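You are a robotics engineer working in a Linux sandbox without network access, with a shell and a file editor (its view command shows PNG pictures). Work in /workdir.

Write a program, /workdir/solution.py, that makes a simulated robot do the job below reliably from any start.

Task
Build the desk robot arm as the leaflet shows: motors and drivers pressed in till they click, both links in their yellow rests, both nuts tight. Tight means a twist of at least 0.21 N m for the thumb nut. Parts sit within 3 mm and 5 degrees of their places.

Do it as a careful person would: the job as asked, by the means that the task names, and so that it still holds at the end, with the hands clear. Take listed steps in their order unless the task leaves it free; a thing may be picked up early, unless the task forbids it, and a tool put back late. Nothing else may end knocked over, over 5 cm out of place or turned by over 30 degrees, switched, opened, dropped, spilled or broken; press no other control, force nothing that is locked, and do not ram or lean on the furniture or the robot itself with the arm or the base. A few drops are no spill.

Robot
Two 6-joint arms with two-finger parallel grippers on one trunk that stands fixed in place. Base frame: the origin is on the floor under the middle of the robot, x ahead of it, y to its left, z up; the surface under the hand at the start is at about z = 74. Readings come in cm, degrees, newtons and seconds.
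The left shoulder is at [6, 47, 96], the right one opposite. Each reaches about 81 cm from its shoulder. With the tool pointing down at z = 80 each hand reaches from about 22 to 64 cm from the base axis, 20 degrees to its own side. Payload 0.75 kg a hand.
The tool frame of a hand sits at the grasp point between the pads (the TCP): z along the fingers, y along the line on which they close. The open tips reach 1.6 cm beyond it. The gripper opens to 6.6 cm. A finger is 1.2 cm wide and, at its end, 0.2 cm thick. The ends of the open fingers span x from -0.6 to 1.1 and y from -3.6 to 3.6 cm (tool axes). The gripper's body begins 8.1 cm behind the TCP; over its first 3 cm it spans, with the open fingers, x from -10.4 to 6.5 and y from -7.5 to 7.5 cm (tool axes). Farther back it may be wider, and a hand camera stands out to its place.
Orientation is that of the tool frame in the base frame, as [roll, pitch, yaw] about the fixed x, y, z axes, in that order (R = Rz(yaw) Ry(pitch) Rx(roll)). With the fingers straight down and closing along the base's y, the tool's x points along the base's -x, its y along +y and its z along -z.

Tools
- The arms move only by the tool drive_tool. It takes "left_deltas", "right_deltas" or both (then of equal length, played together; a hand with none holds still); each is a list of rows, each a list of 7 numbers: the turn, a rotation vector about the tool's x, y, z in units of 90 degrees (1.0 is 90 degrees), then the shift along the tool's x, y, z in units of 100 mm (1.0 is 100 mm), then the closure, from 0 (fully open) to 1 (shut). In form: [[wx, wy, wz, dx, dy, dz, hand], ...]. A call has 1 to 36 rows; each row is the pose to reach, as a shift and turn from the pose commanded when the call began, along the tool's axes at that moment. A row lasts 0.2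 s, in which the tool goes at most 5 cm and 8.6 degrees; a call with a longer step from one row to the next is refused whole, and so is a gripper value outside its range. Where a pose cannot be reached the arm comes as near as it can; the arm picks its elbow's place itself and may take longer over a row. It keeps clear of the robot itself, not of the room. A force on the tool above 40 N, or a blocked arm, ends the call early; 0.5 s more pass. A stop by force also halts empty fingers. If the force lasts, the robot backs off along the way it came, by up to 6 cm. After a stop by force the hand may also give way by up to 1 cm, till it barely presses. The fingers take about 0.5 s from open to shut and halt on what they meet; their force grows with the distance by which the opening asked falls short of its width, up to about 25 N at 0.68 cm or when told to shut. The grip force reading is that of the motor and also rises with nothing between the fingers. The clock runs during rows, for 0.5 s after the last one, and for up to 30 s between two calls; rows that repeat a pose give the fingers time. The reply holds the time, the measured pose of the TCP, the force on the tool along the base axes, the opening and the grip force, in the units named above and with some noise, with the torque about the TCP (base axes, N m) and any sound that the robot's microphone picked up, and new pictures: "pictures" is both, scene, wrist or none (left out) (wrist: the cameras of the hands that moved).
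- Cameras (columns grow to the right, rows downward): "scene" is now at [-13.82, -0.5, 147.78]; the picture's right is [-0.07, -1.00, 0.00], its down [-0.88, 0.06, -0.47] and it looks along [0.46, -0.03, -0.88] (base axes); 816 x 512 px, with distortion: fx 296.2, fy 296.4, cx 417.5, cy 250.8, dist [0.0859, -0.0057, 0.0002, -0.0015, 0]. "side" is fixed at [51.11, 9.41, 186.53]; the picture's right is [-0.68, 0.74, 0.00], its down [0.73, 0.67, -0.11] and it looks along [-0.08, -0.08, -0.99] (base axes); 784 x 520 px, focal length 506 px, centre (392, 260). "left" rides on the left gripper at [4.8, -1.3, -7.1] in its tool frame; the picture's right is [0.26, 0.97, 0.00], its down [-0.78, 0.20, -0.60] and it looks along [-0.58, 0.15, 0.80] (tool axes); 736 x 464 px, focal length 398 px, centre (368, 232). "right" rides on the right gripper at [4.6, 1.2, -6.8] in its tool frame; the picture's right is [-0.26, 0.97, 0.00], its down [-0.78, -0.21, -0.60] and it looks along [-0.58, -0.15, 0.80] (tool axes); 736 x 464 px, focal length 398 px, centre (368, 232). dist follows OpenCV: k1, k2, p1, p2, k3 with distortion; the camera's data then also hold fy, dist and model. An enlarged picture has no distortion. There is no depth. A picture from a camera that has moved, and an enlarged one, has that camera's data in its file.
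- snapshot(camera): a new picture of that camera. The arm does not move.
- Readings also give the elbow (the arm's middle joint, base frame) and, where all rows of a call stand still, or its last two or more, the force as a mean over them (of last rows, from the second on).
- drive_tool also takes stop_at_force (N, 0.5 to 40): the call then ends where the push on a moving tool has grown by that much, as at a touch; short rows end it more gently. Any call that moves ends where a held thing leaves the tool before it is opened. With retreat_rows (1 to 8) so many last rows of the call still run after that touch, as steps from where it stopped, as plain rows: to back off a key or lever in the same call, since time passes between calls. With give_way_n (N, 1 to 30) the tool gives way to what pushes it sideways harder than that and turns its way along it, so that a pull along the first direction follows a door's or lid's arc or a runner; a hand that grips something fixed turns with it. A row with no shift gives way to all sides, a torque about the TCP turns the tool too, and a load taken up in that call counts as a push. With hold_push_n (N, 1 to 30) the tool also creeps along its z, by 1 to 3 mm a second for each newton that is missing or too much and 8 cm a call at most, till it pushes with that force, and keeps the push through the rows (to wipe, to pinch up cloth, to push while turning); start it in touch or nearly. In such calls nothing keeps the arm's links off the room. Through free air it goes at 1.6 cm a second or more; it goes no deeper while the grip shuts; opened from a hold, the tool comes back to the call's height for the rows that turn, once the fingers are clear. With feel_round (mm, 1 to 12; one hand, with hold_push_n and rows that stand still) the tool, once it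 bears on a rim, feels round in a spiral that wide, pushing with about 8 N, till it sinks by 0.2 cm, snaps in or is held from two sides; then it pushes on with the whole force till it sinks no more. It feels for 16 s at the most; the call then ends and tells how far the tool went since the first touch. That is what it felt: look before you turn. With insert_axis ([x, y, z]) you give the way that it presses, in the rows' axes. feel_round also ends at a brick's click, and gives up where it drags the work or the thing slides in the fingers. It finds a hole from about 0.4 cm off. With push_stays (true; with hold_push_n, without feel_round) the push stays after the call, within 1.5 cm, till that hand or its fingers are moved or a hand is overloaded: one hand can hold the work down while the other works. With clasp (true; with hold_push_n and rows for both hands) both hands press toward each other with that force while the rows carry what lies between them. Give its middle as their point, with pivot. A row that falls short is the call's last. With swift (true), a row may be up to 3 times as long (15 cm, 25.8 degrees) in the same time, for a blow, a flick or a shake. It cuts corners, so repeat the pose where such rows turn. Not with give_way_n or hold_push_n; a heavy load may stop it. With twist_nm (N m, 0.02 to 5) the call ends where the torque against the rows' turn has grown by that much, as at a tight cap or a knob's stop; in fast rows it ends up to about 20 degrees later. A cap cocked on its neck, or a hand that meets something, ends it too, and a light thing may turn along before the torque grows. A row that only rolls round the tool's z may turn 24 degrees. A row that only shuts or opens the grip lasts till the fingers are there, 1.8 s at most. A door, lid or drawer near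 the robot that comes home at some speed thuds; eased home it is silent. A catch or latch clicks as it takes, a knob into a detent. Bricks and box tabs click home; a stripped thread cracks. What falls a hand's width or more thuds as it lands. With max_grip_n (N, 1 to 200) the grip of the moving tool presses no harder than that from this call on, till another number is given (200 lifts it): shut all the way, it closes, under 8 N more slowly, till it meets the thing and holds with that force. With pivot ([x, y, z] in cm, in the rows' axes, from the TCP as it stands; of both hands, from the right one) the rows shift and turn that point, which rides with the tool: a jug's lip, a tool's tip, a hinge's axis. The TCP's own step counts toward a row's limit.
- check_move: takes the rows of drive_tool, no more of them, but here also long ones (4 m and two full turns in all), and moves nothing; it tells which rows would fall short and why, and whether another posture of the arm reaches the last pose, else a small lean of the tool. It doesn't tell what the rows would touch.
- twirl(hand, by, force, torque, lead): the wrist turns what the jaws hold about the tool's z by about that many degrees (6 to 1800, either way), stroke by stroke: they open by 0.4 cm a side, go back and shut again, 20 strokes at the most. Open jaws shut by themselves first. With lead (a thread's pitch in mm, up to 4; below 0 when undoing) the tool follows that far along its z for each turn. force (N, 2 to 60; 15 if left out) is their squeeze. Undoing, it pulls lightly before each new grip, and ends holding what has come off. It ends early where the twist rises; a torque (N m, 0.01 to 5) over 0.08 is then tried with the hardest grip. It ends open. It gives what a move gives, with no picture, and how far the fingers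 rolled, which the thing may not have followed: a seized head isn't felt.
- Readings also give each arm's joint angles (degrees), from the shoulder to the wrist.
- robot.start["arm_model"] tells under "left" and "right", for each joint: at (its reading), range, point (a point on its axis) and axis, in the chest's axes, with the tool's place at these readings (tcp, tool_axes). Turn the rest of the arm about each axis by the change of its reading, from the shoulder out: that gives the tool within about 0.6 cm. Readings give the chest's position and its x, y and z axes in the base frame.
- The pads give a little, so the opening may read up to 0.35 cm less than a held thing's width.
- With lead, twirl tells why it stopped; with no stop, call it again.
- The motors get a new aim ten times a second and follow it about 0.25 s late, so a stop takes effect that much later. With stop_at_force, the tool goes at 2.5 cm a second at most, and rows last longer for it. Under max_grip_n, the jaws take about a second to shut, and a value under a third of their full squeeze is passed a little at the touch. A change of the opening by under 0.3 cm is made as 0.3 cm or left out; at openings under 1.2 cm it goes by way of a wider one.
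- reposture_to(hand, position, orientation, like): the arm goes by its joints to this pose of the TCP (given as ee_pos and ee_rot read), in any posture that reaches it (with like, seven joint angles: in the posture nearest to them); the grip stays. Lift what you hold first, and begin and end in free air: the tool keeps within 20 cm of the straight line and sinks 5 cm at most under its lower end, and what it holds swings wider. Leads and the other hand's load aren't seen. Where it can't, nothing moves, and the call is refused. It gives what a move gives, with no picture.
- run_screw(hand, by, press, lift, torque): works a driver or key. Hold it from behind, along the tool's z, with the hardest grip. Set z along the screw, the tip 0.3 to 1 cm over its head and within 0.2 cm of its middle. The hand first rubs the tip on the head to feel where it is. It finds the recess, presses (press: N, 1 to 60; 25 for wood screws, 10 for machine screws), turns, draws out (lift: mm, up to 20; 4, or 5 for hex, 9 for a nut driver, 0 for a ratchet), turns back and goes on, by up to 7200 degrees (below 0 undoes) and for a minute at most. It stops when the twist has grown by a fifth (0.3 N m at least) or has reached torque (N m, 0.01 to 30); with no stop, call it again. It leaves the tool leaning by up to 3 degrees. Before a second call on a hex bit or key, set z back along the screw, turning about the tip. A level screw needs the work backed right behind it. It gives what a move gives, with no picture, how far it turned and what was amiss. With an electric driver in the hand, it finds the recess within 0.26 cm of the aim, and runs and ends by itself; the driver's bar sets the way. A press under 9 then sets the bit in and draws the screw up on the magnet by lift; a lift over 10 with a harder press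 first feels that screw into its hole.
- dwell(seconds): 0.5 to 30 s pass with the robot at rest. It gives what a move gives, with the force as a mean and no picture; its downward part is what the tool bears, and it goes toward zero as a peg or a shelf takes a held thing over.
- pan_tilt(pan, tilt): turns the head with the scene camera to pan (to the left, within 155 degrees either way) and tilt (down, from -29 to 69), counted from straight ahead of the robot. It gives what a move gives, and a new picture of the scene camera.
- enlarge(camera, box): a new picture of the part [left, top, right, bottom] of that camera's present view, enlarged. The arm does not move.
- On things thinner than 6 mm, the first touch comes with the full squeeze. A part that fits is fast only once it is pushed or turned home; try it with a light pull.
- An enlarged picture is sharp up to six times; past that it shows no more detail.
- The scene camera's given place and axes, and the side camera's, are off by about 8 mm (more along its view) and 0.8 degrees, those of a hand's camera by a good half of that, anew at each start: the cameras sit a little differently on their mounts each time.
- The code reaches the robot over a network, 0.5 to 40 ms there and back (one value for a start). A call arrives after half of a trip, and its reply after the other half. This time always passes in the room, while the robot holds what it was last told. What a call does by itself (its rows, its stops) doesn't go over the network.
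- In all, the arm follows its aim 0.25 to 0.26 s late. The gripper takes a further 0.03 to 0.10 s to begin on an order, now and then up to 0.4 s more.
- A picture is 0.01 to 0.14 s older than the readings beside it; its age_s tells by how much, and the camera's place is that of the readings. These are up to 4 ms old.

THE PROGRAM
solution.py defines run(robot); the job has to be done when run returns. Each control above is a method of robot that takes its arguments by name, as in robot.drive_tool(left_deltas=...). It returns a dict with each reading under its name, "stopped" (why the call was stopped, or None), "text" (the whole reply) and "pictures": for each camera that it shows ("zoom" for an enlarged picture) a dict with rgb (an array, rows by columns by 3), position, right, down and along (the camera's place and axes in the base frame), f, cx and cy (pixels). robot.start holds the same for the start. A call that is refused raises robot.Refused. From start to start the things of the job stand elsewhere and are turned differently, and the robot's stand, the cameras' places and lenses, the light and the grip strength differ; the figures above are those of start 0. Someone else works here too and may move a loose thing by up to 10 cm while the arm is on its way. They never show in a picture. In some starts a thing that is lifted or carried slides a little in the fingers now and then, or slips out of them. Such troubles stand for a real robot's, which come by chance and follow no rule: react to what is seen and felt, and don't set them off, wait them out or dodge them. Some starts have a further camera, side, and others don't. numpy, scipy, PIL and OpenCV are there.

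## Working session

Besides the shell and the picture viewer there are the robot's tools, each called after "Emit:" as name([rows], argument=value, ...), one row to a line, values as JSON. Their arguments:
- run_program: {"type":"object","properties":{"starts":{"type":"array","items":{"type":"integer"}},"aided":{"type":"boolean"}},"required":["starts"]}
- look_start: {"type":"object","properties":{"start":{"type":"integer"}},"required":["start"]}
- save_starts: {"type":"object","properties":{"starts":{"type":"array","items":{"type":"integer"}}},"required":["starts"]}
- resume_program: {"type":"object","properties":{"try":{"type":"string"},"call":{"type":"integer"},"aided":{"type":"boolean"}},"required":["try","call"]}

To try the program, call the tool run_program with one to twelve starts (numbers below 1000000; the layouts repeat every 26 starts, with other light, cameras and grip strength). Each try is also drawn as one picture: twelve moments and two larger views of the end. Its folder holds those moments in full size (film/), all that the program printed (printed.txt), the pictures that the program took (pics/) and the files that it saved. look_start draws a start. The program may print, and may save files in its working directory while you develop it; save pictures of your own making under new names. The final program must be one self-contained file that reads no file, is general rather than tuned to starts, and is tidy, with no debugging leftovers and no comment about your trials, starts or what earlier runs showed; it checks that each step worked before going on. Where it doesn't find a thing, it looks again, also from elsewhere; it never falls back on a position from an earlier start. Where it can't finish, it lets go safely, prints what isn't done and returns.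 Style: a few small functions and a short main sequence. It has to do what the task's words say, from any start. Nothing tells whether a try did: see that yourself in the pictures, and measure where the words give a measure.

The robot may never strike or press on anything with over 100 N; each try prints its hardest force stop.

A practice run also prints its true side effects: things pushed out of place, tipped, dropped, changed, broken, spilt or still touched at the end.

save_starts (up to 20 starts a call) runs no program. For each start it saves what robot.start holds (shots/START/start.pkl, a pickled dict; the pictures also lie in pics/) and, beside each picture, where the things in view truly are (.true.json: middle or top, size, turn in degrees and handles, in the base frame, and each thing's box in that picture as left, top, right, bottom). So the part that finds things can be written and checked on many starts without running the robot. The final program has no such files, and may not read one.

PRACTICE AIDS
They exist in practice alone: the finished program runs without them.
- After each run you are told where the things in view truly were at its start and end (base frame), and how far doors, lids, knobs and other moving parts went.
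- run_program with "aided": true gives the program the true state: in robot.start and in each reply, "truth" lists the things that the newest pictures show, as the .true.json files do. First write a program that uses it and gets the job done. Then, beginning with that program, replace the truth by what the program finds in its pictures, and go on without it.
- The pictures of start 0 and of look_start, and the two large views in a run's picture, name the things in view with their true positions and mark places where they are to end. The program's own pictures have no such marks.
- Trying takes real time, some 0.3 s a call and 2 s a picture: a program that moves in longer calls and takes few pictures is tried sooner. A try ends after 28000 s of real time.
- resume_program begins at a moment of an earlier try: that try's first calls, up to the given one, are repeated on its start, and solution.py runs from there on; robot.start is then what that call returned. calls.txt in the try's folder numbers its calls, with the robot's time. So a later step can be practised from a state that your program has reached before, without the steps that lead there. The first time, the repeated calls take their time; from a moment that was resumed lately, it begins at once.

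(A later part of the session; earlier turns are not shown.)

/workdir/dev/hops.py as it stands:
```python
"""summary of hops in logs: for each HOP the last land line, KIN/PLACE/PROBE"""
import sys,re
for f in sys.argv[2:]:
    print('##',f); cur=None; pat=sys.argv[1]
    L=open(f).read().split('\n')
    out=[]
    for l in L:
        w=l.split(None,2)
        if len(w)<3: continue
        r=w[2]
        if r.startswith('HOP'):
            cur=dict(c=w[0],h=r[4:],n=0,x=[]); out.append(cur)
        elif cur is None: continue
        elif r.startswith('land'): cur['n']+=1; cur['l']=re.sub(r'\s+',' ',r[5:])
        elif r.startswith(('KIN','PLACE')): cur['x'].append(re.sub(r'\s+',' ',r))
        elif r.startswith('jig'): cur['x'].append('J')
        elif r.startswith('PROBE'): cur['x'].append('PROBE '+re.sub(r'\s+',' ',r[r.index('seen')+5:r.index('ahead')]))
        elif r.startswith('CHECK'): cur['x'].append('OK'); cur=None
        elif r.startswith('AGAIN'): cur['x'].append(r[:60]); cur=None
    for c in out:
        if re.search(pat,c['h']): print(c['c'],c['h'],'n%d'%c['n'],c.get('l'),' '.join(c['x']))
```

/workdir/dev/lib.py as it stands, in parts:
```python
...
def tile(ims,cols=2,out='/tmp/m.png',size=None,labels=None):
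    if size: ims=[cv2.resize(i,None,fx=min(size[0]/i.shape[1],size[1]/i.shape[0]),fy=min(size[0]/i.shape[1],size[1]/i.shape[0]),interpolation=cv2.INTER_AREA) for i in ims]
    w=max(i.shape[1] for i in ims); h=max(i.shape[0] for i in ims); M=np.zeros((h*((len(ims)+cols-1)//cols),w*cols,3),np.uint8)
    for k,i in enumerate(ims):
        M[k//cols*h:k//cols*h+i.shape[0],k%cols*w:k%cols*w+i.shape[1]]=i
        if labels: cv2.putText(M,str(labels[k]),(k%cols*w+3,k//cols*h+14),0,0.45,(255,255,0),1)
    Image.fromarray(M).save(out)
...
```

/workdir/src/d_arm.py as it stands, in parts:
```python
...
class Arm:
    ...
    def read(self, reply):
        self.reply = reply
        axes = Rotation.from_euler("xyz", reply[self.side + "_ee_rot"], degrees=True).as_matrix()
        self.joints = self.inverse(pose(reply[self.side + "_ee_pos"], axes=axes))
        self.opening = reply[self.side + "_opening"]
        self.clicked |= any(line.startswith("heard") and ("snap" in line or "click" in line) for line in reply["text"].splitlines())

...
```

View /tmp/m.png

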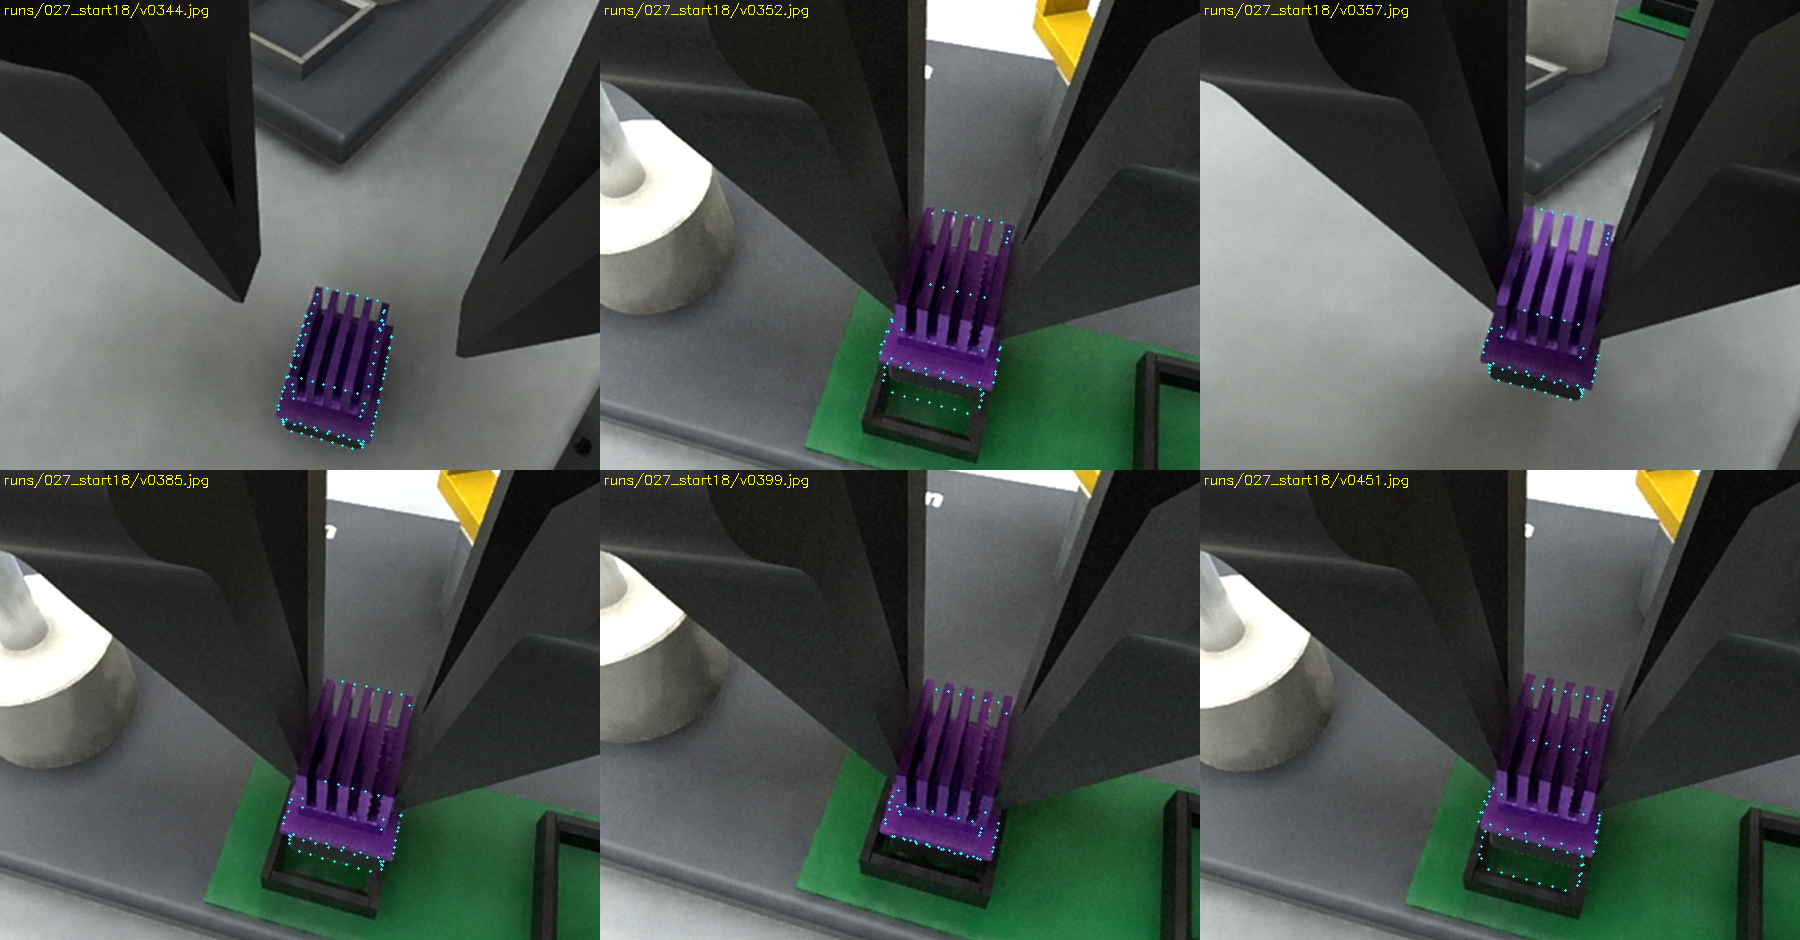

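```bash
cd /workdir; for s in 8 14 11; do echo "## $s"; grep -B14 "AGAIN.*swung" runs/027_start$s/log.txt | grep -vE "land|low |base|part " | cut -c1-150; done; python3 dev/hops.py "link|small" runs/027_start{8,14,11,10,24}/log.txt
```

```text
## 8
514 656   load 0.91 57 [-0.06  0.01 -0.02 -0.07 14.5  -0.33]
514 656   PROBE second driver left kin [-0.03 -0.1   0.63] seen [-0.09  0.28  0.59] tilt 14.97 ahead [ 0.12 -0.7 ]
518 659   load 0.90 60 [-0.11  0.01 -0.11 -0.12 25.46 -0.24]
523 668   load 0.71 55 [  0.09   0.02   0.09   0.04 -18.54  -0.19]
529 677 AGAIN the second driver has swung round in the fingers
--
849 1002     jiggled [ 0.09 -0.04  2.91] -0.63
853 1005   load 0.46 271 [-0.43 -0.01 -0.52 -0.55 12.69 -0.78]
853 1005   PROBE upper link left kin [0.05 0.04 2.88] seen [-0.24  0.45  2.61] tilt 12.15 ahead [ 0.44 -0.48]
857 1009   load 0.45 266 [-0.19 -0.   -0.3  -0.57 13.05 -0.71]
862 1018   load 0.66 267 [ 0.08  0.    0.38 -0.42  7.27  0.26]
867 1025 AGAIN the upper link has swung round in the fingers
## 14
1205 1341   load 0.73 95 [-0.02  0.   -0.05 -0.27  1.24  0.29]
1205 1341   PLACE [-0.01  0.03 -0.03] 1.80
1211 1347   CHECK short motor 0.74 117 [ 0.05 -0.04 -0.02 -0.65 -1.46  0.39]
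1212 1348 ===== forearm link cpu 82.70
1212 1348 take forearm link right 0 [ 51.92 -24.9 ]
1217 1354   seen 0.65 78 [ 0.17  0.14  0.07 -0.09  0.13  0.28]
1220 1356   seen 0.78 81 [ 0.02  0.03  0.07 -0.13 -0.07 -0.29]
1229 1366   load 0.65 62 [ -0.03   0.03  -0.05   0.07 -14.68   0.16]
1234 1372   load 0.79 62 [-0.01  0.01  0.04  0.17 -1.75  0.24]
1239 1378 AGAIN the forearm link has swung round in the fingers
## 11
1462 1563   load 0.67 64 [-0.06 -0.01  0.02  0.08 13.25  0.37]
1462 1563   PROBE elbow small gear right kin [0.37 0.35 1.31] seen [0.15 0.21 1.36] tilt 12.92 ahead [0.55 0.23]
1466 1567   load 0.73 63 [-0.06 -0.02  0.02  0.16 14.82  0.58]
1470 1573   load 0.67 64 [-0.01  0.    0.    0.14  0.86 -0.  ]
1475 1579 AGAIN the elbow small gear has swung round in the fingers
## runs/027_start8/log.txt
776 upper link left 0 (0, 0) 65.34 n10 -0.60 [-0.03 0.06 -0.68] 0.60 J J J PROBE [ 0.09 -0.26 1.23] tilt 4.70 
810 upper link left 0 (1, 0) 66.01 n14 0.20 [-0.06 0.08 -0. ] -1.00 PROBE [-0.07 -0.03 4.47] tilt 1.68 
833 upper link left 0 (-1, 0) 68.30 n8 -0.46 [ 0.01 0.01 -0.51] 0.00 J PROBE [-0.24 0.45 2.61] tilt 12.15  AGAIN the upper link has swung round in the fingers
893 upper link left 0 (0, 0) 65.36 n7 -0.35 [-0.04 0.01 -0.31] 0.80 KIN [0.06 0. 0.04] PLACE [ 0. -0.04 0.07] 0.28 OK
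957 shoulder small gear right 16 (0, 0) 22.91 n9 -0.40 [ 0.02 -0.05 -0.28] 1.10 J KIN [0.09 0.07 0.58] PLACE [-0.04 0.01 0.58] 0.27 PROBE [0.04 0.11 0.55] tilt 0.43 
985 shoulder small gear right 16 (1, 0) 29.42 n5 -0.27 [ 0.02 -0.08 -0.31] 0.40 KIN [ 0.06 -0.16 -0.14] PLACE [-0. -0. -0.12] 2.35 OK
## runs/027_start14/log.txt
611 upper link left 0 (0, 0) 62.83 n8 -0.39 [ 0.08 -0.08 -0.28] -0.30 J J KIN [ 0.04 -0.1 0.08] PLACE [0.03 0.02 0.08] 0.57 OK
668 shoulder small gear left 0 (0, 0) 76.92 n14 0.20 [-0.06 0.11 -0.07] -0.40 PROBE [-0.02 0.15 1.41] tilt 4.52 
691 shoulder small gear left 0 (1, 0) 72.76 n13 -0.60 [ 0.11 -0.18 -0.13] 10.10 PROBE [ 0.24 -0.29 1.36] tilt 1.91 
712 shoulder small gear left 0 (-1, 0) 77.60 n11 -0.60 [ 0.14 -0.07 -0.6 ] 3.10 KIN [ 0.11 -0.05 -0.11] PLACE [-0.03 -0.01 -0.08] 0.80 OK
1265 forearm link right 0 (0, 0) 44.61 n4 -0.20 [0.11 0.11 0.05] 9.10 PROBE [0.19 0.17 4.5 ] tilt 0.36 
1277 forearm link right 0 (1, 0) 44.25 n8 -0.40 [0.18 0.12 0.08] 6.10 PROBE [0.33 0.31 4.51] tilt 0.19 
1293 forearm link right 0 (-1, 0) 44.19 n5 -0.29 [ 0.02 -0.02 -0.49] -2.90 KIN [-0. -0.04 -0.01] PLACE [-0.02 -0. 0.03] 0.69 OK
1345 elbow small gear left 8 (0, 0) 44.34 n13 -0.60 [ 0.04 -0.09 -0.32] 4.50 KIN [-0.04 -0.02 0.72] PLACE [ 0.04 -0. 0.7 ] 1.15 PROBE [ 0.05 -0.03 0.64] tilt 0.94 
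1374 elbow small gear left 8 (1, 0) 33.13 n10 0.00 [-0.07 0. -0.33] 2.40 KIN [-0.07 0.04 0.07] PLACE [0.05 0.01 0.09] 0.46 OK
## runs/027_start11/log.txt
893 upper link left 0 (0, 0) 59.34 n7 -0.51 [ 0.09 -0.05 -0.42] 1.20 J KIN [ 0.02 -0.11 0.19] PLACE [ 0.07 -0.02 0.09] 1.31 OK
943 shoulder small gear left 0 (0, 0) 74.49 n7 -0.60 [ 0.04 -0.01 -0.67] 2.80 KIN [ 0.06 -0.06 -0.03] PLACE [ 0.06 0.02 -0.04] 0.50 OK
1386 forearm link right 0 (0, 0) 41.19 n13 -0.60 [-0.1 -0.05 -0.67] -2.30 KIN [-0.01 -0.04 -0.1 ] PLACE [ 0.01 0.01 -0.02] 0.19 OK
1437 elbow small gear right 0 (0, 0) 35.76 n6 -0.40 [0.08 0.16 0.15] 7.70 PROBE [0.08 0.29 1.59] tilt 1.89 
1451 elbow small gear right 0 (1, 0) 35.19 n7 -0.60 [ 0.26 0.31 -0.19] 14.50 PROBE [0.15 0.21 1.36] tilt 12.92  AGAIN the elbow small gear has swung round in the fingers
1500 elbow small gear right 0 (0, 0) 33.86 n8 -0.40 [0.03 0.07 0.01] 7.00 PROBE [0.02 0.18 1.46] tilt 0.42 
1516 elbow small gear right 0 (1, 0) 32.22 n7 -0.40 [ 0.01 0.03 -0.06] 7.00 PROBE [0.06 0.19 1.43] tilt 0.51 
1531 elbow small gear right 0 (-1, 0) 32.67 n5 -0.37 [ 0.04 0.08 -0.06] 11.80 PROBE [-0.08 0.15 1.44] tilt 0.41 
1544 elbow small gear right 0 (0, 1) 32.46 n11 -0.40 [ 0.07 0.03 -0.09] 7.40 PROBE [-0.03 0.26 1.42] tilt 0.62 
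1563 elbow small gear right 0 (0, -1) 32.22 n11 -0.60 [ 0.04 0.02 -1. ] 0.60 KIN [ 0. -0. 0.06] PLACE [0.02 0.05 0.12] 2.25 OK
## runs/027_start10/log.txt
558 upper link left 0 (0, 0) 62.55 n5 -0.30 [-0.06 -0.04 -0.29] 0.10 KIN [ 0.01 -0.05 0.06] PLACE [-0.01 -0.05 0.1 ] 0.51 OK
606 shoulder small gear right 16 (0, 0) 31.20 n10 0.20 [ 0.08 0.08 -0.27] 2.20 KIN [0.12 0.12 0.46] PLACE [-0.12 0.05 0.5 ] 1.00 PROBE [0.03 0.14 0.49] tilt 1.05 
632 shoulder small gear right 16 (1, 0) 27.30 n6 -0.60 [ 0.05 0.15 -0.28] 5.30 KIN [0.12 0.04 0.43] PLACE [-0.14 0.08 0.47] 1.29 PROBE [0.03 0.13 0.49] tilt 0.81 
654 shoulder small gear right 16 (-1, 0) 15.56 n12 -0.80 [ 0.14 0.15 -0.23] 16.90 J KIN [ 0.15 0.17 -0.13] PLACE [-0.07 0.04 -0.04] 1.20 OK
## runs/027_start24/log.txt
489 upper link left -8 (0, 0) 50.34 n6 -0.40 [ 0.04 -0.11 -0.34] 0.00 J KIN [ 0.06 -0.07 0.04] PLACE [0.04 0.02 0.03] 0.64 OK
539 shoulder small gear left 0 (0, 0) 75.60 n8 -0.60 [ 0.15 -0.16 -0.25] 8.30 KIN [ 0.02 0.01 -0.1 ] PLACE [-0.01 -0.01 -0.08] 0.32 OK
```

```bash
cd /workdir; ls runs/027_start18/pics | sed -n '60,75p'; cat runs/027_start18/calls.txt | sed -n '338,358p'
```

```text
071_zoom.png
079_right.json
079_right.png
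082_right.json
082_right.png
090_right.json
090_right.png
102_left.json
102_left.png
106_left.json
106_left.png
113_left.json
113_left.png
124_left.json
124_left.png
127_left.json
338 448.8 s drive_tool
339 452.8 s drive_tool
340 453.8 s dwell
341 453.9 s snapshot
342 455.1 s drive_tool
343 456.1 s dwell
344 456.1 s snapshot
345 457.3 s drive_tool
346 458.5 s drive_tool
347 459.4 s drive_tool
348 460.2 s drive_tool
349 464.1 s drive_tool
350 465.4 s drive_tool
351 466.4 s dwell
352 466.5 s snapshot
353 467.7 s drive_tool
354 471.6 s drive_tool
355 473.0 s drive_tool
356 474.0 s dwell
357 474.1 s snapshot
358 478.1 s drive_tool
```

```bash
cd /workdir; sed -n '/===== shoulder small/,/===== shoulder large/p' runs/027_start10/log.txt | cut -c1-150 | head -64; sed -n '/===== elbow small/,/===== elbow large/p' runs/027_start14/log.txt | cut -c1-150 | sed -n '8,36p'
```

```text
587 672 ===== shoulder small gear cpu 62.41
587 672 take small gear right 16 [ 59.78 -39.25]
594 683   seen 0.82 105 [ 0.43 -0.08  0.    0.04 -0.   -0.62]
597 686   seen 0.78 105 [ 0.01 -0.02  0.04  0.06 -0.01  0.08]
606 698   load 0.75 61 [ 0.09 -0.01  0.01 -0.08 -1.2   0.8 ]
606 698   base 0.76 94 [-0.02 -0.05  0.  ]
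606 698   part tall motor 0.73 60 [ 0.   -0.01 -0.01  0.01 -0.   -0.06]
606 698   HOP shoulder small gear right 16 (0, 0) 31.20
609 700     land 0.67 [-0.15  0.18  0.67] 1.00
610 701     land 0.52 [-0.14  0.11  0.48] 1.70
611 702     land 0.37 [-0.12  0.09  0.46] 2.00
612 702     land 0.22 [0.1  0.04 0.34] 2.30
613 703     land 0.20 [-0.03 -0.17 -0.15] -0.90
614 704     land 0.20 [-0.02 -0.13 -0.15] 0.10
615 705     land 0.20 [ 0.06  0.15 -0.14] 1.90
616 705     land 0.20 [ 0.06  0.05 -0.18] -1.20
617 706     land 0.20 [ 0.06  0.05 -0.18] 0.00
618 707     land 0.20 [ 0.08  0.08 -0.27] 2.20
619 708     low 0.78 [0.07 0.06 0.51] [7.2, 14.4, 0.9]
620 709     low 0.33 [0.11 0.07 0.28] [0.6, -0.2, 2.1]
621 710     low -0.12 [0.1  0.07 0.09] [2.9, 3.4, 3.7]
622 711     pressed 12 83.01 [-3.3, -7.1, 7.9] 
623 712     pressed 20 83.00 [-3.0, -6.7, 19.2] 
624 713   KIN [0.12 0.12 0.46]
626 714   load 0.75 61 [ 0.02 -0.    0.01  0.12 -0.82 -1.  ]
626 714   base 0.67 116 [-0.01 -0.05  0.  ]
626 714   part tall motor 0.58 44 [ 0.03 -0.01 -0.    0.    0.01  0.05]
626 714   PLACE [-0.12  0.05  0.5 ] 1.00
628 716   load 0.77 61 [ 0.01 -0.   -0.01  0.02 -0.09 -0.05]
628 716   base 0.66 116 [-0.01  0.01  0.  ]
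628 716   part tall motor 0.56 44 [ 0.03 -0.01 -0.    0.01  0.01  0.09]
628 716   PROBE shoulder small gear right kin [0.01 0.09 0.49] seen [0.03 0.14 0.49] tilt 1.05 ahead [0.36 0.7 ]
632 719   load 0.80 60 [ 0.05 -0.01 -0.05  0.04 -1.12 -0.07]
632 719   base 0.67 121 [-0.   -0.04  0.  ]
632 719   part tall motor 0.64 59 [ 0.02 -0.   -0.01  0.02  0.01  0.01]
632 719   HOP shoulder small gear right 16 (1, 0) 27.30
635 722     land 0.17 [ 0.04 -0.05  0.17] 1.00
636 722     land 0.20 [ 0.03 -0.05  0.16] 1.30
637 723     land 0.00 [0.02 0.1  0.16] -0.30
638 724     land -0.20 [0.02 0.11 0.15] 1.30
639 725     land -0.40 [-0.02  0.03 -0.23] 1.70
640 725     land -0.60 [ 0.05  0.15 -0.28] 5.30
641 726     low 0.77 [0.08 0.14 1.18] [5.1, 10.7, -0.1]
642 727     low 0.32 [0.08 0.05 0.35] [1.9, 5.5, 1.9]
643 728     low -0.13 [ 0.1   0.03 -0.1 ] [5.1, 7.9, 6.9]
644 729     pressed 12 83.02 [-5.4, -11.9, 8.6] 
645 730     pressed 20 82.99 [5.7, 10.7, 24.5] 
646 732   KIN [0.12 0.04 0.43]
648 733   load 0.84 61 [-0.    0.    0.03  0.09 -1.58 -0.95]
648 733   base 0.65 119 [0.01 0.05 0.01]
648 733   part tall motor 0.60 46 [ 0.03 -0.01 -0.    0.    0.01  0.11]
648 733   PLACE [-0.14  0.08  0.47] 1.29
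650 734   load 0.80 61 [-0.02  0.    0.02  0.04  0.47 -0.04]
650 734   base 0.72 118 [-0.   -0.    0.01]
650 734   part tall motor 0.66 45 [ 0.03 -0.01 -0.   -0.    0.01  0.12]
650 734   PROBE shoulder small gear right kin [0.04 0.12 0.46] seen [0.03 0.13 0.49] tilt 0.81 ahead [0.34 0.68]
654 737   load 0.85 59 [ 0.01 -0.   -0.01  0.04 -0.04  0.09]
654 737   base 0.70 111 [0.02 0.   0.  ]
654 737   part tall motor 0.62 63 [ 0.01 -0.   -0.    0.01  0.   -0.  ]
654 737   HOP shoulder small gear right 16 (-1, 0) 15.56
657 740     land 0.61 [0.12 0.   0.61] -0.70
658 741     land 0.46 [ 0.09 -0.05  0.28] 1.90
659 741     land 0.31 [ 0.05 -0.08  0.22] 1.00
660 742     land 0.20 [-0.17 -0.05  0.21] -1.20
1345 1483   HOP elbow small gear left 8 (0, 0) 44.34
1348 1486     land 0.42 [-0.02  0.07  0.42] -0.60
1349 1487     land 0.27 [-0.06  0.06  0.25] -1.00
1350 1488     land 0.20 [-0.05  0.06  0.24] -0.50
1351 1488     land 0.20 [0.07 0.01 0.23] 0.60
1352 1489     land 0.20 [ 0.07 -0.01  0.22] 1.00
1353 1490     land 0.20 [ 0.08 -0.11  0.2 ] 2.80
1354 1491     land 0.20 [-0.09  0.01  0.09] -1.30
1355 1491     land 0.20 [-0.09  0.03  0.08] -0.90
1356 1492     land 0.20 [ 0.03 -0.03  0.06] 0.30
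1357 1493     land 0.00 [ 0.   -0.01  0.02] -1.80
1358 1494     land -0.20 [ 0.04 -0.04 -0.14] 0.80
1359 1494     land -0.40 [ 0.04 -0.09 -0.25] 3.70
1360 1495     land -0.60 [ 0.04 -0.09 -0.32] 4.50
1361 1496     low 0.73 [ 0.01 -0.05  0.51] [7.8, -12.1, 0.0]
1362 1497     low 0.28 [ 0.02 -0.05  0.27] [-4.0, 6.5, 3.8]
1363 1498     low -0.17 [ 0.03 -0.06  0.22] [-2.2, 3.1, 10.3]
1364 1499     pressed 12 86.56 [-9.4, 12.9, 12.7] 
1365 1500     pressed 20 86.48 [-7.1, 12.4, 19.0] 
1366 1501   KIN [-0.04 -0.02  0.72]
1368 1502   load 0.82 61 [ 0.03  0.01 -0.03 -0.01 -1.22 -1.74]
1368 1502   base 0.74 423 [0.01 0.03 0.  ]
1368 1502   part short motor 0.74 69 [ 0.    0.01 -0.    0.   -0.    0.16]
1368 1502   PLACE [ 0.04 -0.    0.7 ] 1.15
1370 1504   load 0.87 61 [ 0.02  0.01 -0.03 -0.03 -0.19 -0.17]
1370 1504   base 0.75 424 [-0.    0.    0.01]
1370 1504   part short motor 0.75 69 [ 0.    0.01 -0.    0.    0.    0.12]
1370 1504   PROBE elbow small gear left kin [ 0.04 -0.02  0.7 ] seen [ 0.05 -0.03  0.64] tilt 0.94 ahead [ 0.56 -0.31]
1374 1507   load 0.85 61 [ 0.    0.   -0.01 -0.05 -0.02 -0.16]
```

```bash
cd /workdir; for s in 11 14 8; do echo "## $s"; grep -E "HOP|pressed|KIN|out of reach" runs/027_start$s/log.txt | cut -c1-130 | awk '/HOP/{h=$0} /pressed/{p=p" | "$4" "$5" "$(NF>9?NF-3:NF)} /KIN/{print h, p, $0; p=""} /out of/{print}' | sed 's/  */ /g' | cut -c1-200; done
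```

```text
## 11
606 615 HOP cup right 8 (-1, -1) 94.93 | 12 78.65 6.1] | 20 78.62 17.9] 617 624 KIN [ 0.02 -0.07 -0.11]
665 671 HOP first driver left 0 (1, 0) 49.79 | 14 78.49 13.0] | 22 78.40 7.4, 676 681 KIN [-0.03 0.03 -0. ]
731 732 HOP second driver left 8 (-1, 0) 39.85 | 14 78.67 11.1] | 22 78.66 22.0] | 30 78.66 28.6] | 35 78.62 31.3] 748 748 KIN [ 0. -0.13 0.01]
756 754 HOP second driver left 8 (0, 1) 42.56 | 14 78.60 12.7] | 22 78.50 -2.4, 771 767 KIN [-0.07 -0.11 0. ]
798 801 HOP shoulder bearing right 8 (0, 0) 33.24 | 12 79.74 9.1] | 20 79.68 16.2] 824 836 KIN [-0.06 -0.38 -0.07]
851 869 HOP tall motor left 0 (0, 0) 76.44 | 14 79.51 13.2] | 22 79.42 1.6, 863 879 KIN [-0.04 -0.09 -0.18]
893 911 HOP upper link left 0 (0, 0) 59.34 | 12 80.88 10.4] | 20 80.88 17.8] 918 940 KIN [ 0.02 -0.11 0.19]
943 966 HOP shoulder small gear left 0 (0, 0) 74.49 | 12 82.78 14.6] | 20 82.78 21.2] 957 978 KIN [ 0.06 -0.06 -0.03]
984 1003 HOP shoulder large gear left 0 (0, 0) 63.11 | 12 82.82 9.6] | 20 82.82 19.4] 1019 1054 KIN [ 0.03 0.07 -0.05]
1260 1364 HOP elbow bearing left 16 (1, 0) 36.28 | 12 83.51 10.2] | 20 83.43 18.4] 1286 1392 KIN [-0.17 0.16 -0.22]
1347 1454 HOP short motor right 16 (-1, 0) 52.49 | 14 83.75 15.5] | 22 83.64 2.7, 1359 1465 KIN [ 0.15 0.01 -0. ]
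1386 1494 HOP forearm link right 0 (0, 0) 41.19 | 12 85.48 8.6] | 20 85.38 18.4] 1412 1517 KIN [-0.01 -0.04 -0.1 ]
1563 1658 HOP elbow small gear right 0 (0, -1) 32.22 | 12 86.41 8.8] | 20 86.38 20.1] 1580 1673 KIN [ 0. -0. 0.06]
1604 1700 HOP elbow large gear right 0 (0, 0) 40.92 | 12 86.29 9.8] | 20 86.28 16.8] 1621 1720 KIN [ 0.04 -0.1 0.05]
1832 1962 HOP bush right 0 (0, -1) 82.59 | 12 85.97 12.1] | 20 85.93 19.6] 1846 1974 KIN [ 0.01 0.01 -0. ]
## 14
367 446 HOP cup right 16 (-2, 0) 98.86 | 12 78.62 6.3] | 20 78.58 16.9] 378 455 KIN [ 0.08 0.1 -0.03]
440 511 HOP first driver left 0 (-1, 0) 53.54 | 14 78.25 -2.5, 454 522 KIN [-0.02 -0.15 0.01]
481 555 HOP second driver left 8 (0, 0) 40.78 | 14 78.58 12.2] | 22 78.47 -5.8, 493 566 KIN [-0.11 -0.06 -0. ]
518 591 HOP shoulder bearing left 0 (0, 0) 67.61 | 12 79.98 12.8] | 20 79.97 20.1] 545 614 KIN [-0. 0.04 0.16]
570 640 HOP tall motor left 0 (0, 0) 79.14 | 14 79.57 12.9] | 22 79.45 5.5, 582 650 KIN [-0.06 -0.01 -0.18]
611 679 HOP upper link left 0 (0, 0) 62.83 | 12 80.73 7.7] | 20 80.73 19.5] 640 714 KIN [ 0.04 -0.1 0.08]
712 774 HOP shoulder small gear left 0 (-1, 0) 77.60 | 12 83.17 14.4] | 20 83.18 21.9] 731 789 KIN [ 0.11 -0.05 -0.11]
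755 818 HOP shoulder large gear right 8 (0, 0) 22.94 | 12 82.81 12.1] | 20 82.79 21.3] 807 904 KIN [-0.08 -0.03 -0.06]
1016 1165 HOP elbow bearing left 16 (0, 0) 40.60 | 12 83.67 10.4] | 20 83.66 19.9] 1041 1198 KIN [-0.08 0.11 -0.04]
1186 1325 HOP short motor right 0 (-2, 0) 35.98 | 14 83.57 11.1] | 22 83.43 -15.8, 1203 1340 KIN [-0.13 -0.03 0.01]
1293 1429 HOP forearm link right 0 (-1, 0) 44.19 | 12 84.36 10.9] | 20 84.34 19.0] 1312 1446 KIN [-0. -0.04 -0.01]
1345 1483 HOP elbow small gear left 8 (0, 0) 44.34 | 12 86.56 12.7] | 20 86.48 19.0] 1366 1501 KIN [-0.04 -0.02 0.72]
1374 1507 HOP elbow small gear left 8 (1, 0) 33.13 | 12 86.52 18.0] | 20 86.45 27.2] 1391 1522 KIN [-0.07 0.04 0.07]
1443 1578 HOP elbow large gear left 16 (0, 0) 37.89 | 12 86.54 9.3] | 20 86.54 19.0] 1485 1640 KIN [-0.04 0.01 0.34]
1494 1650 HOP elbow large gear left 16 (1, 0) 39.93 | 12 86.47 7.7] | 20 86.47 17.7] 1529 1700 KIN [-0.02 0.1 -0.08]
## 8
407 554 HOP cup right 16 (0, 0) 102.11 | 12 78.79 11.4] | 20 78.77 19.4] 421 565 KIN [0.04 0. 0.09]
446 594 HOP first driver left 0 (0, 0) 54.27 | 14 78.88 10.9] | 22 78.30 5.1, 460 606 KIN [ 0.08 -0.02 -0.12]
589 731 HOP second driver left 8 (-1, 0) 47.81 | 14 78.64 15.3] | 22 78.54 1.8, 606 745 KIN [ 0.08 -0.11 0.02]
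680 828 HOP shoulder bearing left 0 (0, 0) 69.06 | 12 79.83 10.0] | 20 79.62 20.8] 707 851 KIN [ 0.03 0.02 -0.02]
732 879 HOP tall motor left 0 (0, 0) 81.41 | 14 79.52 15.9] | 22 79.42 -1.1, 751 894 KIN [ 0.11 -0.06 -0.13]
893 1054 HOP upper link left 0 (0, 0) 65.36 | 12 80.84 12.2] | 20 80.82 20.8] 915 1073 KIN [0.06 0. 0.04]
957 1122 HOP shoulder small gear right 16 (0, 0) 22.91 | 12 83.03 7.2] | 20 83.01 17.9] 977 1147 KIN [0.09 0.07 0.58]
985 1153 HOP shoulder small gear right 16 (1, 0) 29.42 | 12 83.01 9.9] | 20 82.88 23.5] 997 1164 KIN [ 0.06 -0.16 -0.14]
1048 1222 HOP shoulder large gear left 0 (0, 0) 68.35 | 12 82.72 9.9] | 20 82.71 22.2] 1096 1298 KIN [ 0.1 0.01 -0.01]
1279 1522 HOP elbow bearing right 0 (0, 0) 40.13 | 12 83.41 11.4] | 20 83.11 19.5] 1304 1550 KIN [-0.06 -0.21 -0.31]
```

```bash
cd /workdir; sed -n '/===== rod/,$p' runs/027_start11/log.txt | cut -c1-150 | head -12; grep -n "block" runs/027_start11/log.txt | head; cat > /tmp/t.py <<'EOF'
exec(open('/workdir/dev/lib.py').read())
fs=['runs/027_start11/v%04d.jpg'%k for k in (1859,1871)]
ims=[np.asarray(Image.open(f)) for f in fs]
tile(ims,2,labels=fs,size=(900,600))
EOF
python3 /tmp/t.py
```

```text
1855 1982 ===== rod cpu 113.43
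1855 1982 take rod right 0 [ 45.14 -50.79]
1859 1988   seen 0.38 116 [-0.09 -0.58  0.07  0.36 -0.24  0.  ]
1859 1988 AGAIN the rod is not where it was
1867 1991 survey [36.92 -2.58] -91.24 []
1867 1991 take rod right 0 [ 44.91 -50.64]
1871 2001   seen 0.42 116 [ 0.14 -0.69  0.06  0.41 -0.28  0.  ]
1871 2001 AGAIN the rod is not where it was
1879 2004 survey [36.92 -2.58] -91.23 []
1879 2004 take rod right 0 [ 44.92 -50.65]
1883 2014   seen 0.34 116 [ 0.1  -0.75  0.05  0.15 -0.2   0.  ]
1883 2014 AGAIN the rod is not where it was
702:1193 1291 take block right 24 [ 62.66 -38.11]
```

View /tmp/m.png

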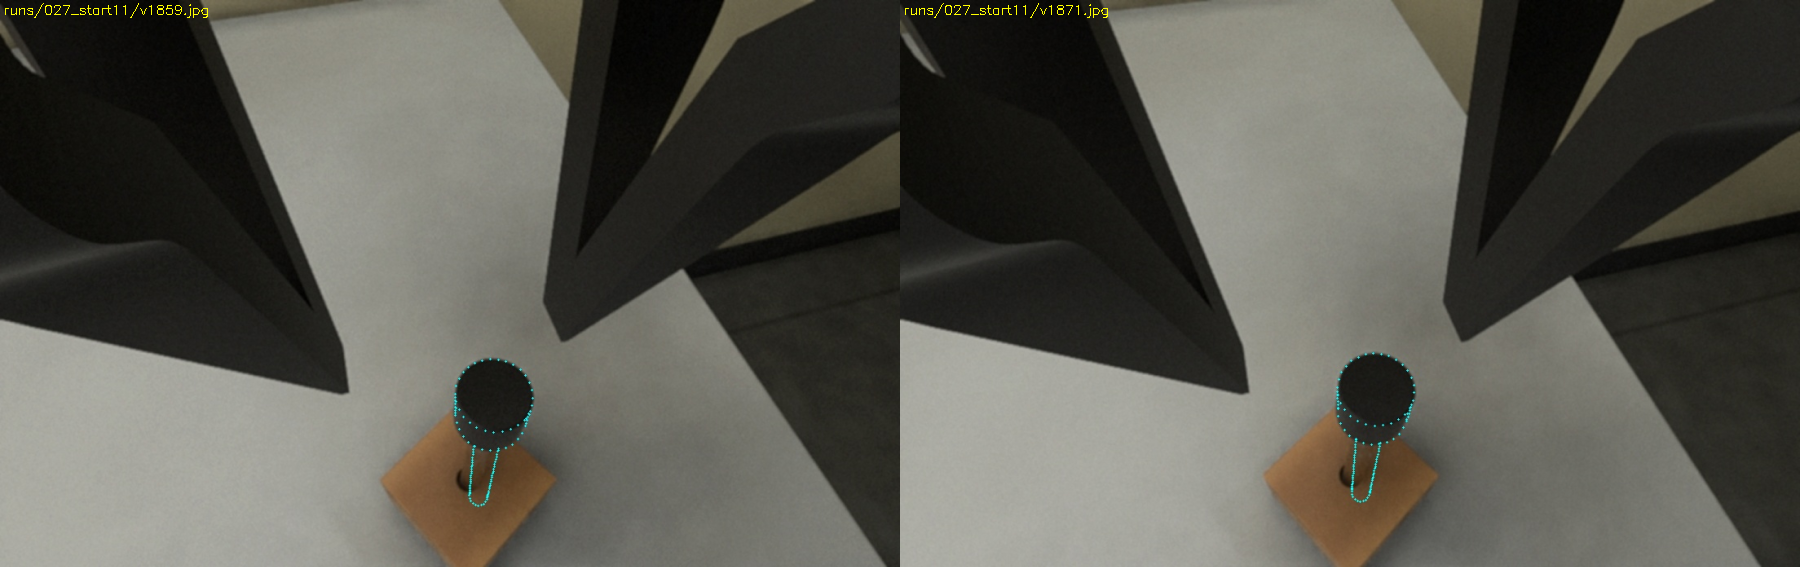

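```bash
cd /workdir; ls runs/027_start11/pics | tail -50 | grep -E "right.png|left.png"; grep -c snapshot runs/027_start11/calls.txt; cat > /tmp/t.py <<'EOF'
exec(open('/workdir/dev/lib.py').read())
fs=sorted(glob.glob('runs/027_start11/pics/*_right.png'),key=lambda f:int(f.split('/')[-1].split('_')[0]))
print(fs[-8:])
I=np.asarray(Image.open(fs[-1]).convert('RGB'))[::-1,::-1]
a=cv2.resize(I[270:464,290:490],None,fx=4,fy=4,interpolation=cv2.INTER_CUBIC)
S=np.asarray(Image.open('start0/pics/000_scene.png').convert('RGB'))
tile([a],1)
print([ (t['name'],t) for t in json.load(open(glob.glob('shots/11/pics/*scene*.true.json')[0]))['things'] if 'rod' in t['name']])
EOF
python3 /tmp/t.py
```

```text
774_left.png
778_left.png
798_left.png
800_left.png
804_left.png
821_left.png
827_left.png
835_right.png
838_right.png
847_right.png
876_right.png
882_right.png
890_left.png
893_left.png
902_left.png
916_left.png
922_left.png
928_left.png
931_left.png
945_left.png
972_left.png
978_left.png
985_left.png
988_left.png
996_left.png
210
['runs/027_start11/pics/1898_right.png', 'runs/027_start11/pics/1914_right.png', 'runs/027_start11/pics/1920_right.png', 'runs/027_start11/pics/1925_right.png', 'runs/027_start11/pics/1937_right.png', 'runs/027_start11/pics/1949_right.png', 'runs/027_start11/pics/1961_right.png', 'runs/027_start11/pics/1973_right.png']
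[('lift rod', {'name': 'lift rod', 'centre': [62.9, -38.0, 80.2], 'size': [2.0, 2.0, 11.6], 'yaw': -86.0, 'tilt': 0, 'foot_top_z': [74.4, 86.0], 'box': [570, 142, 586, 169]})]
```

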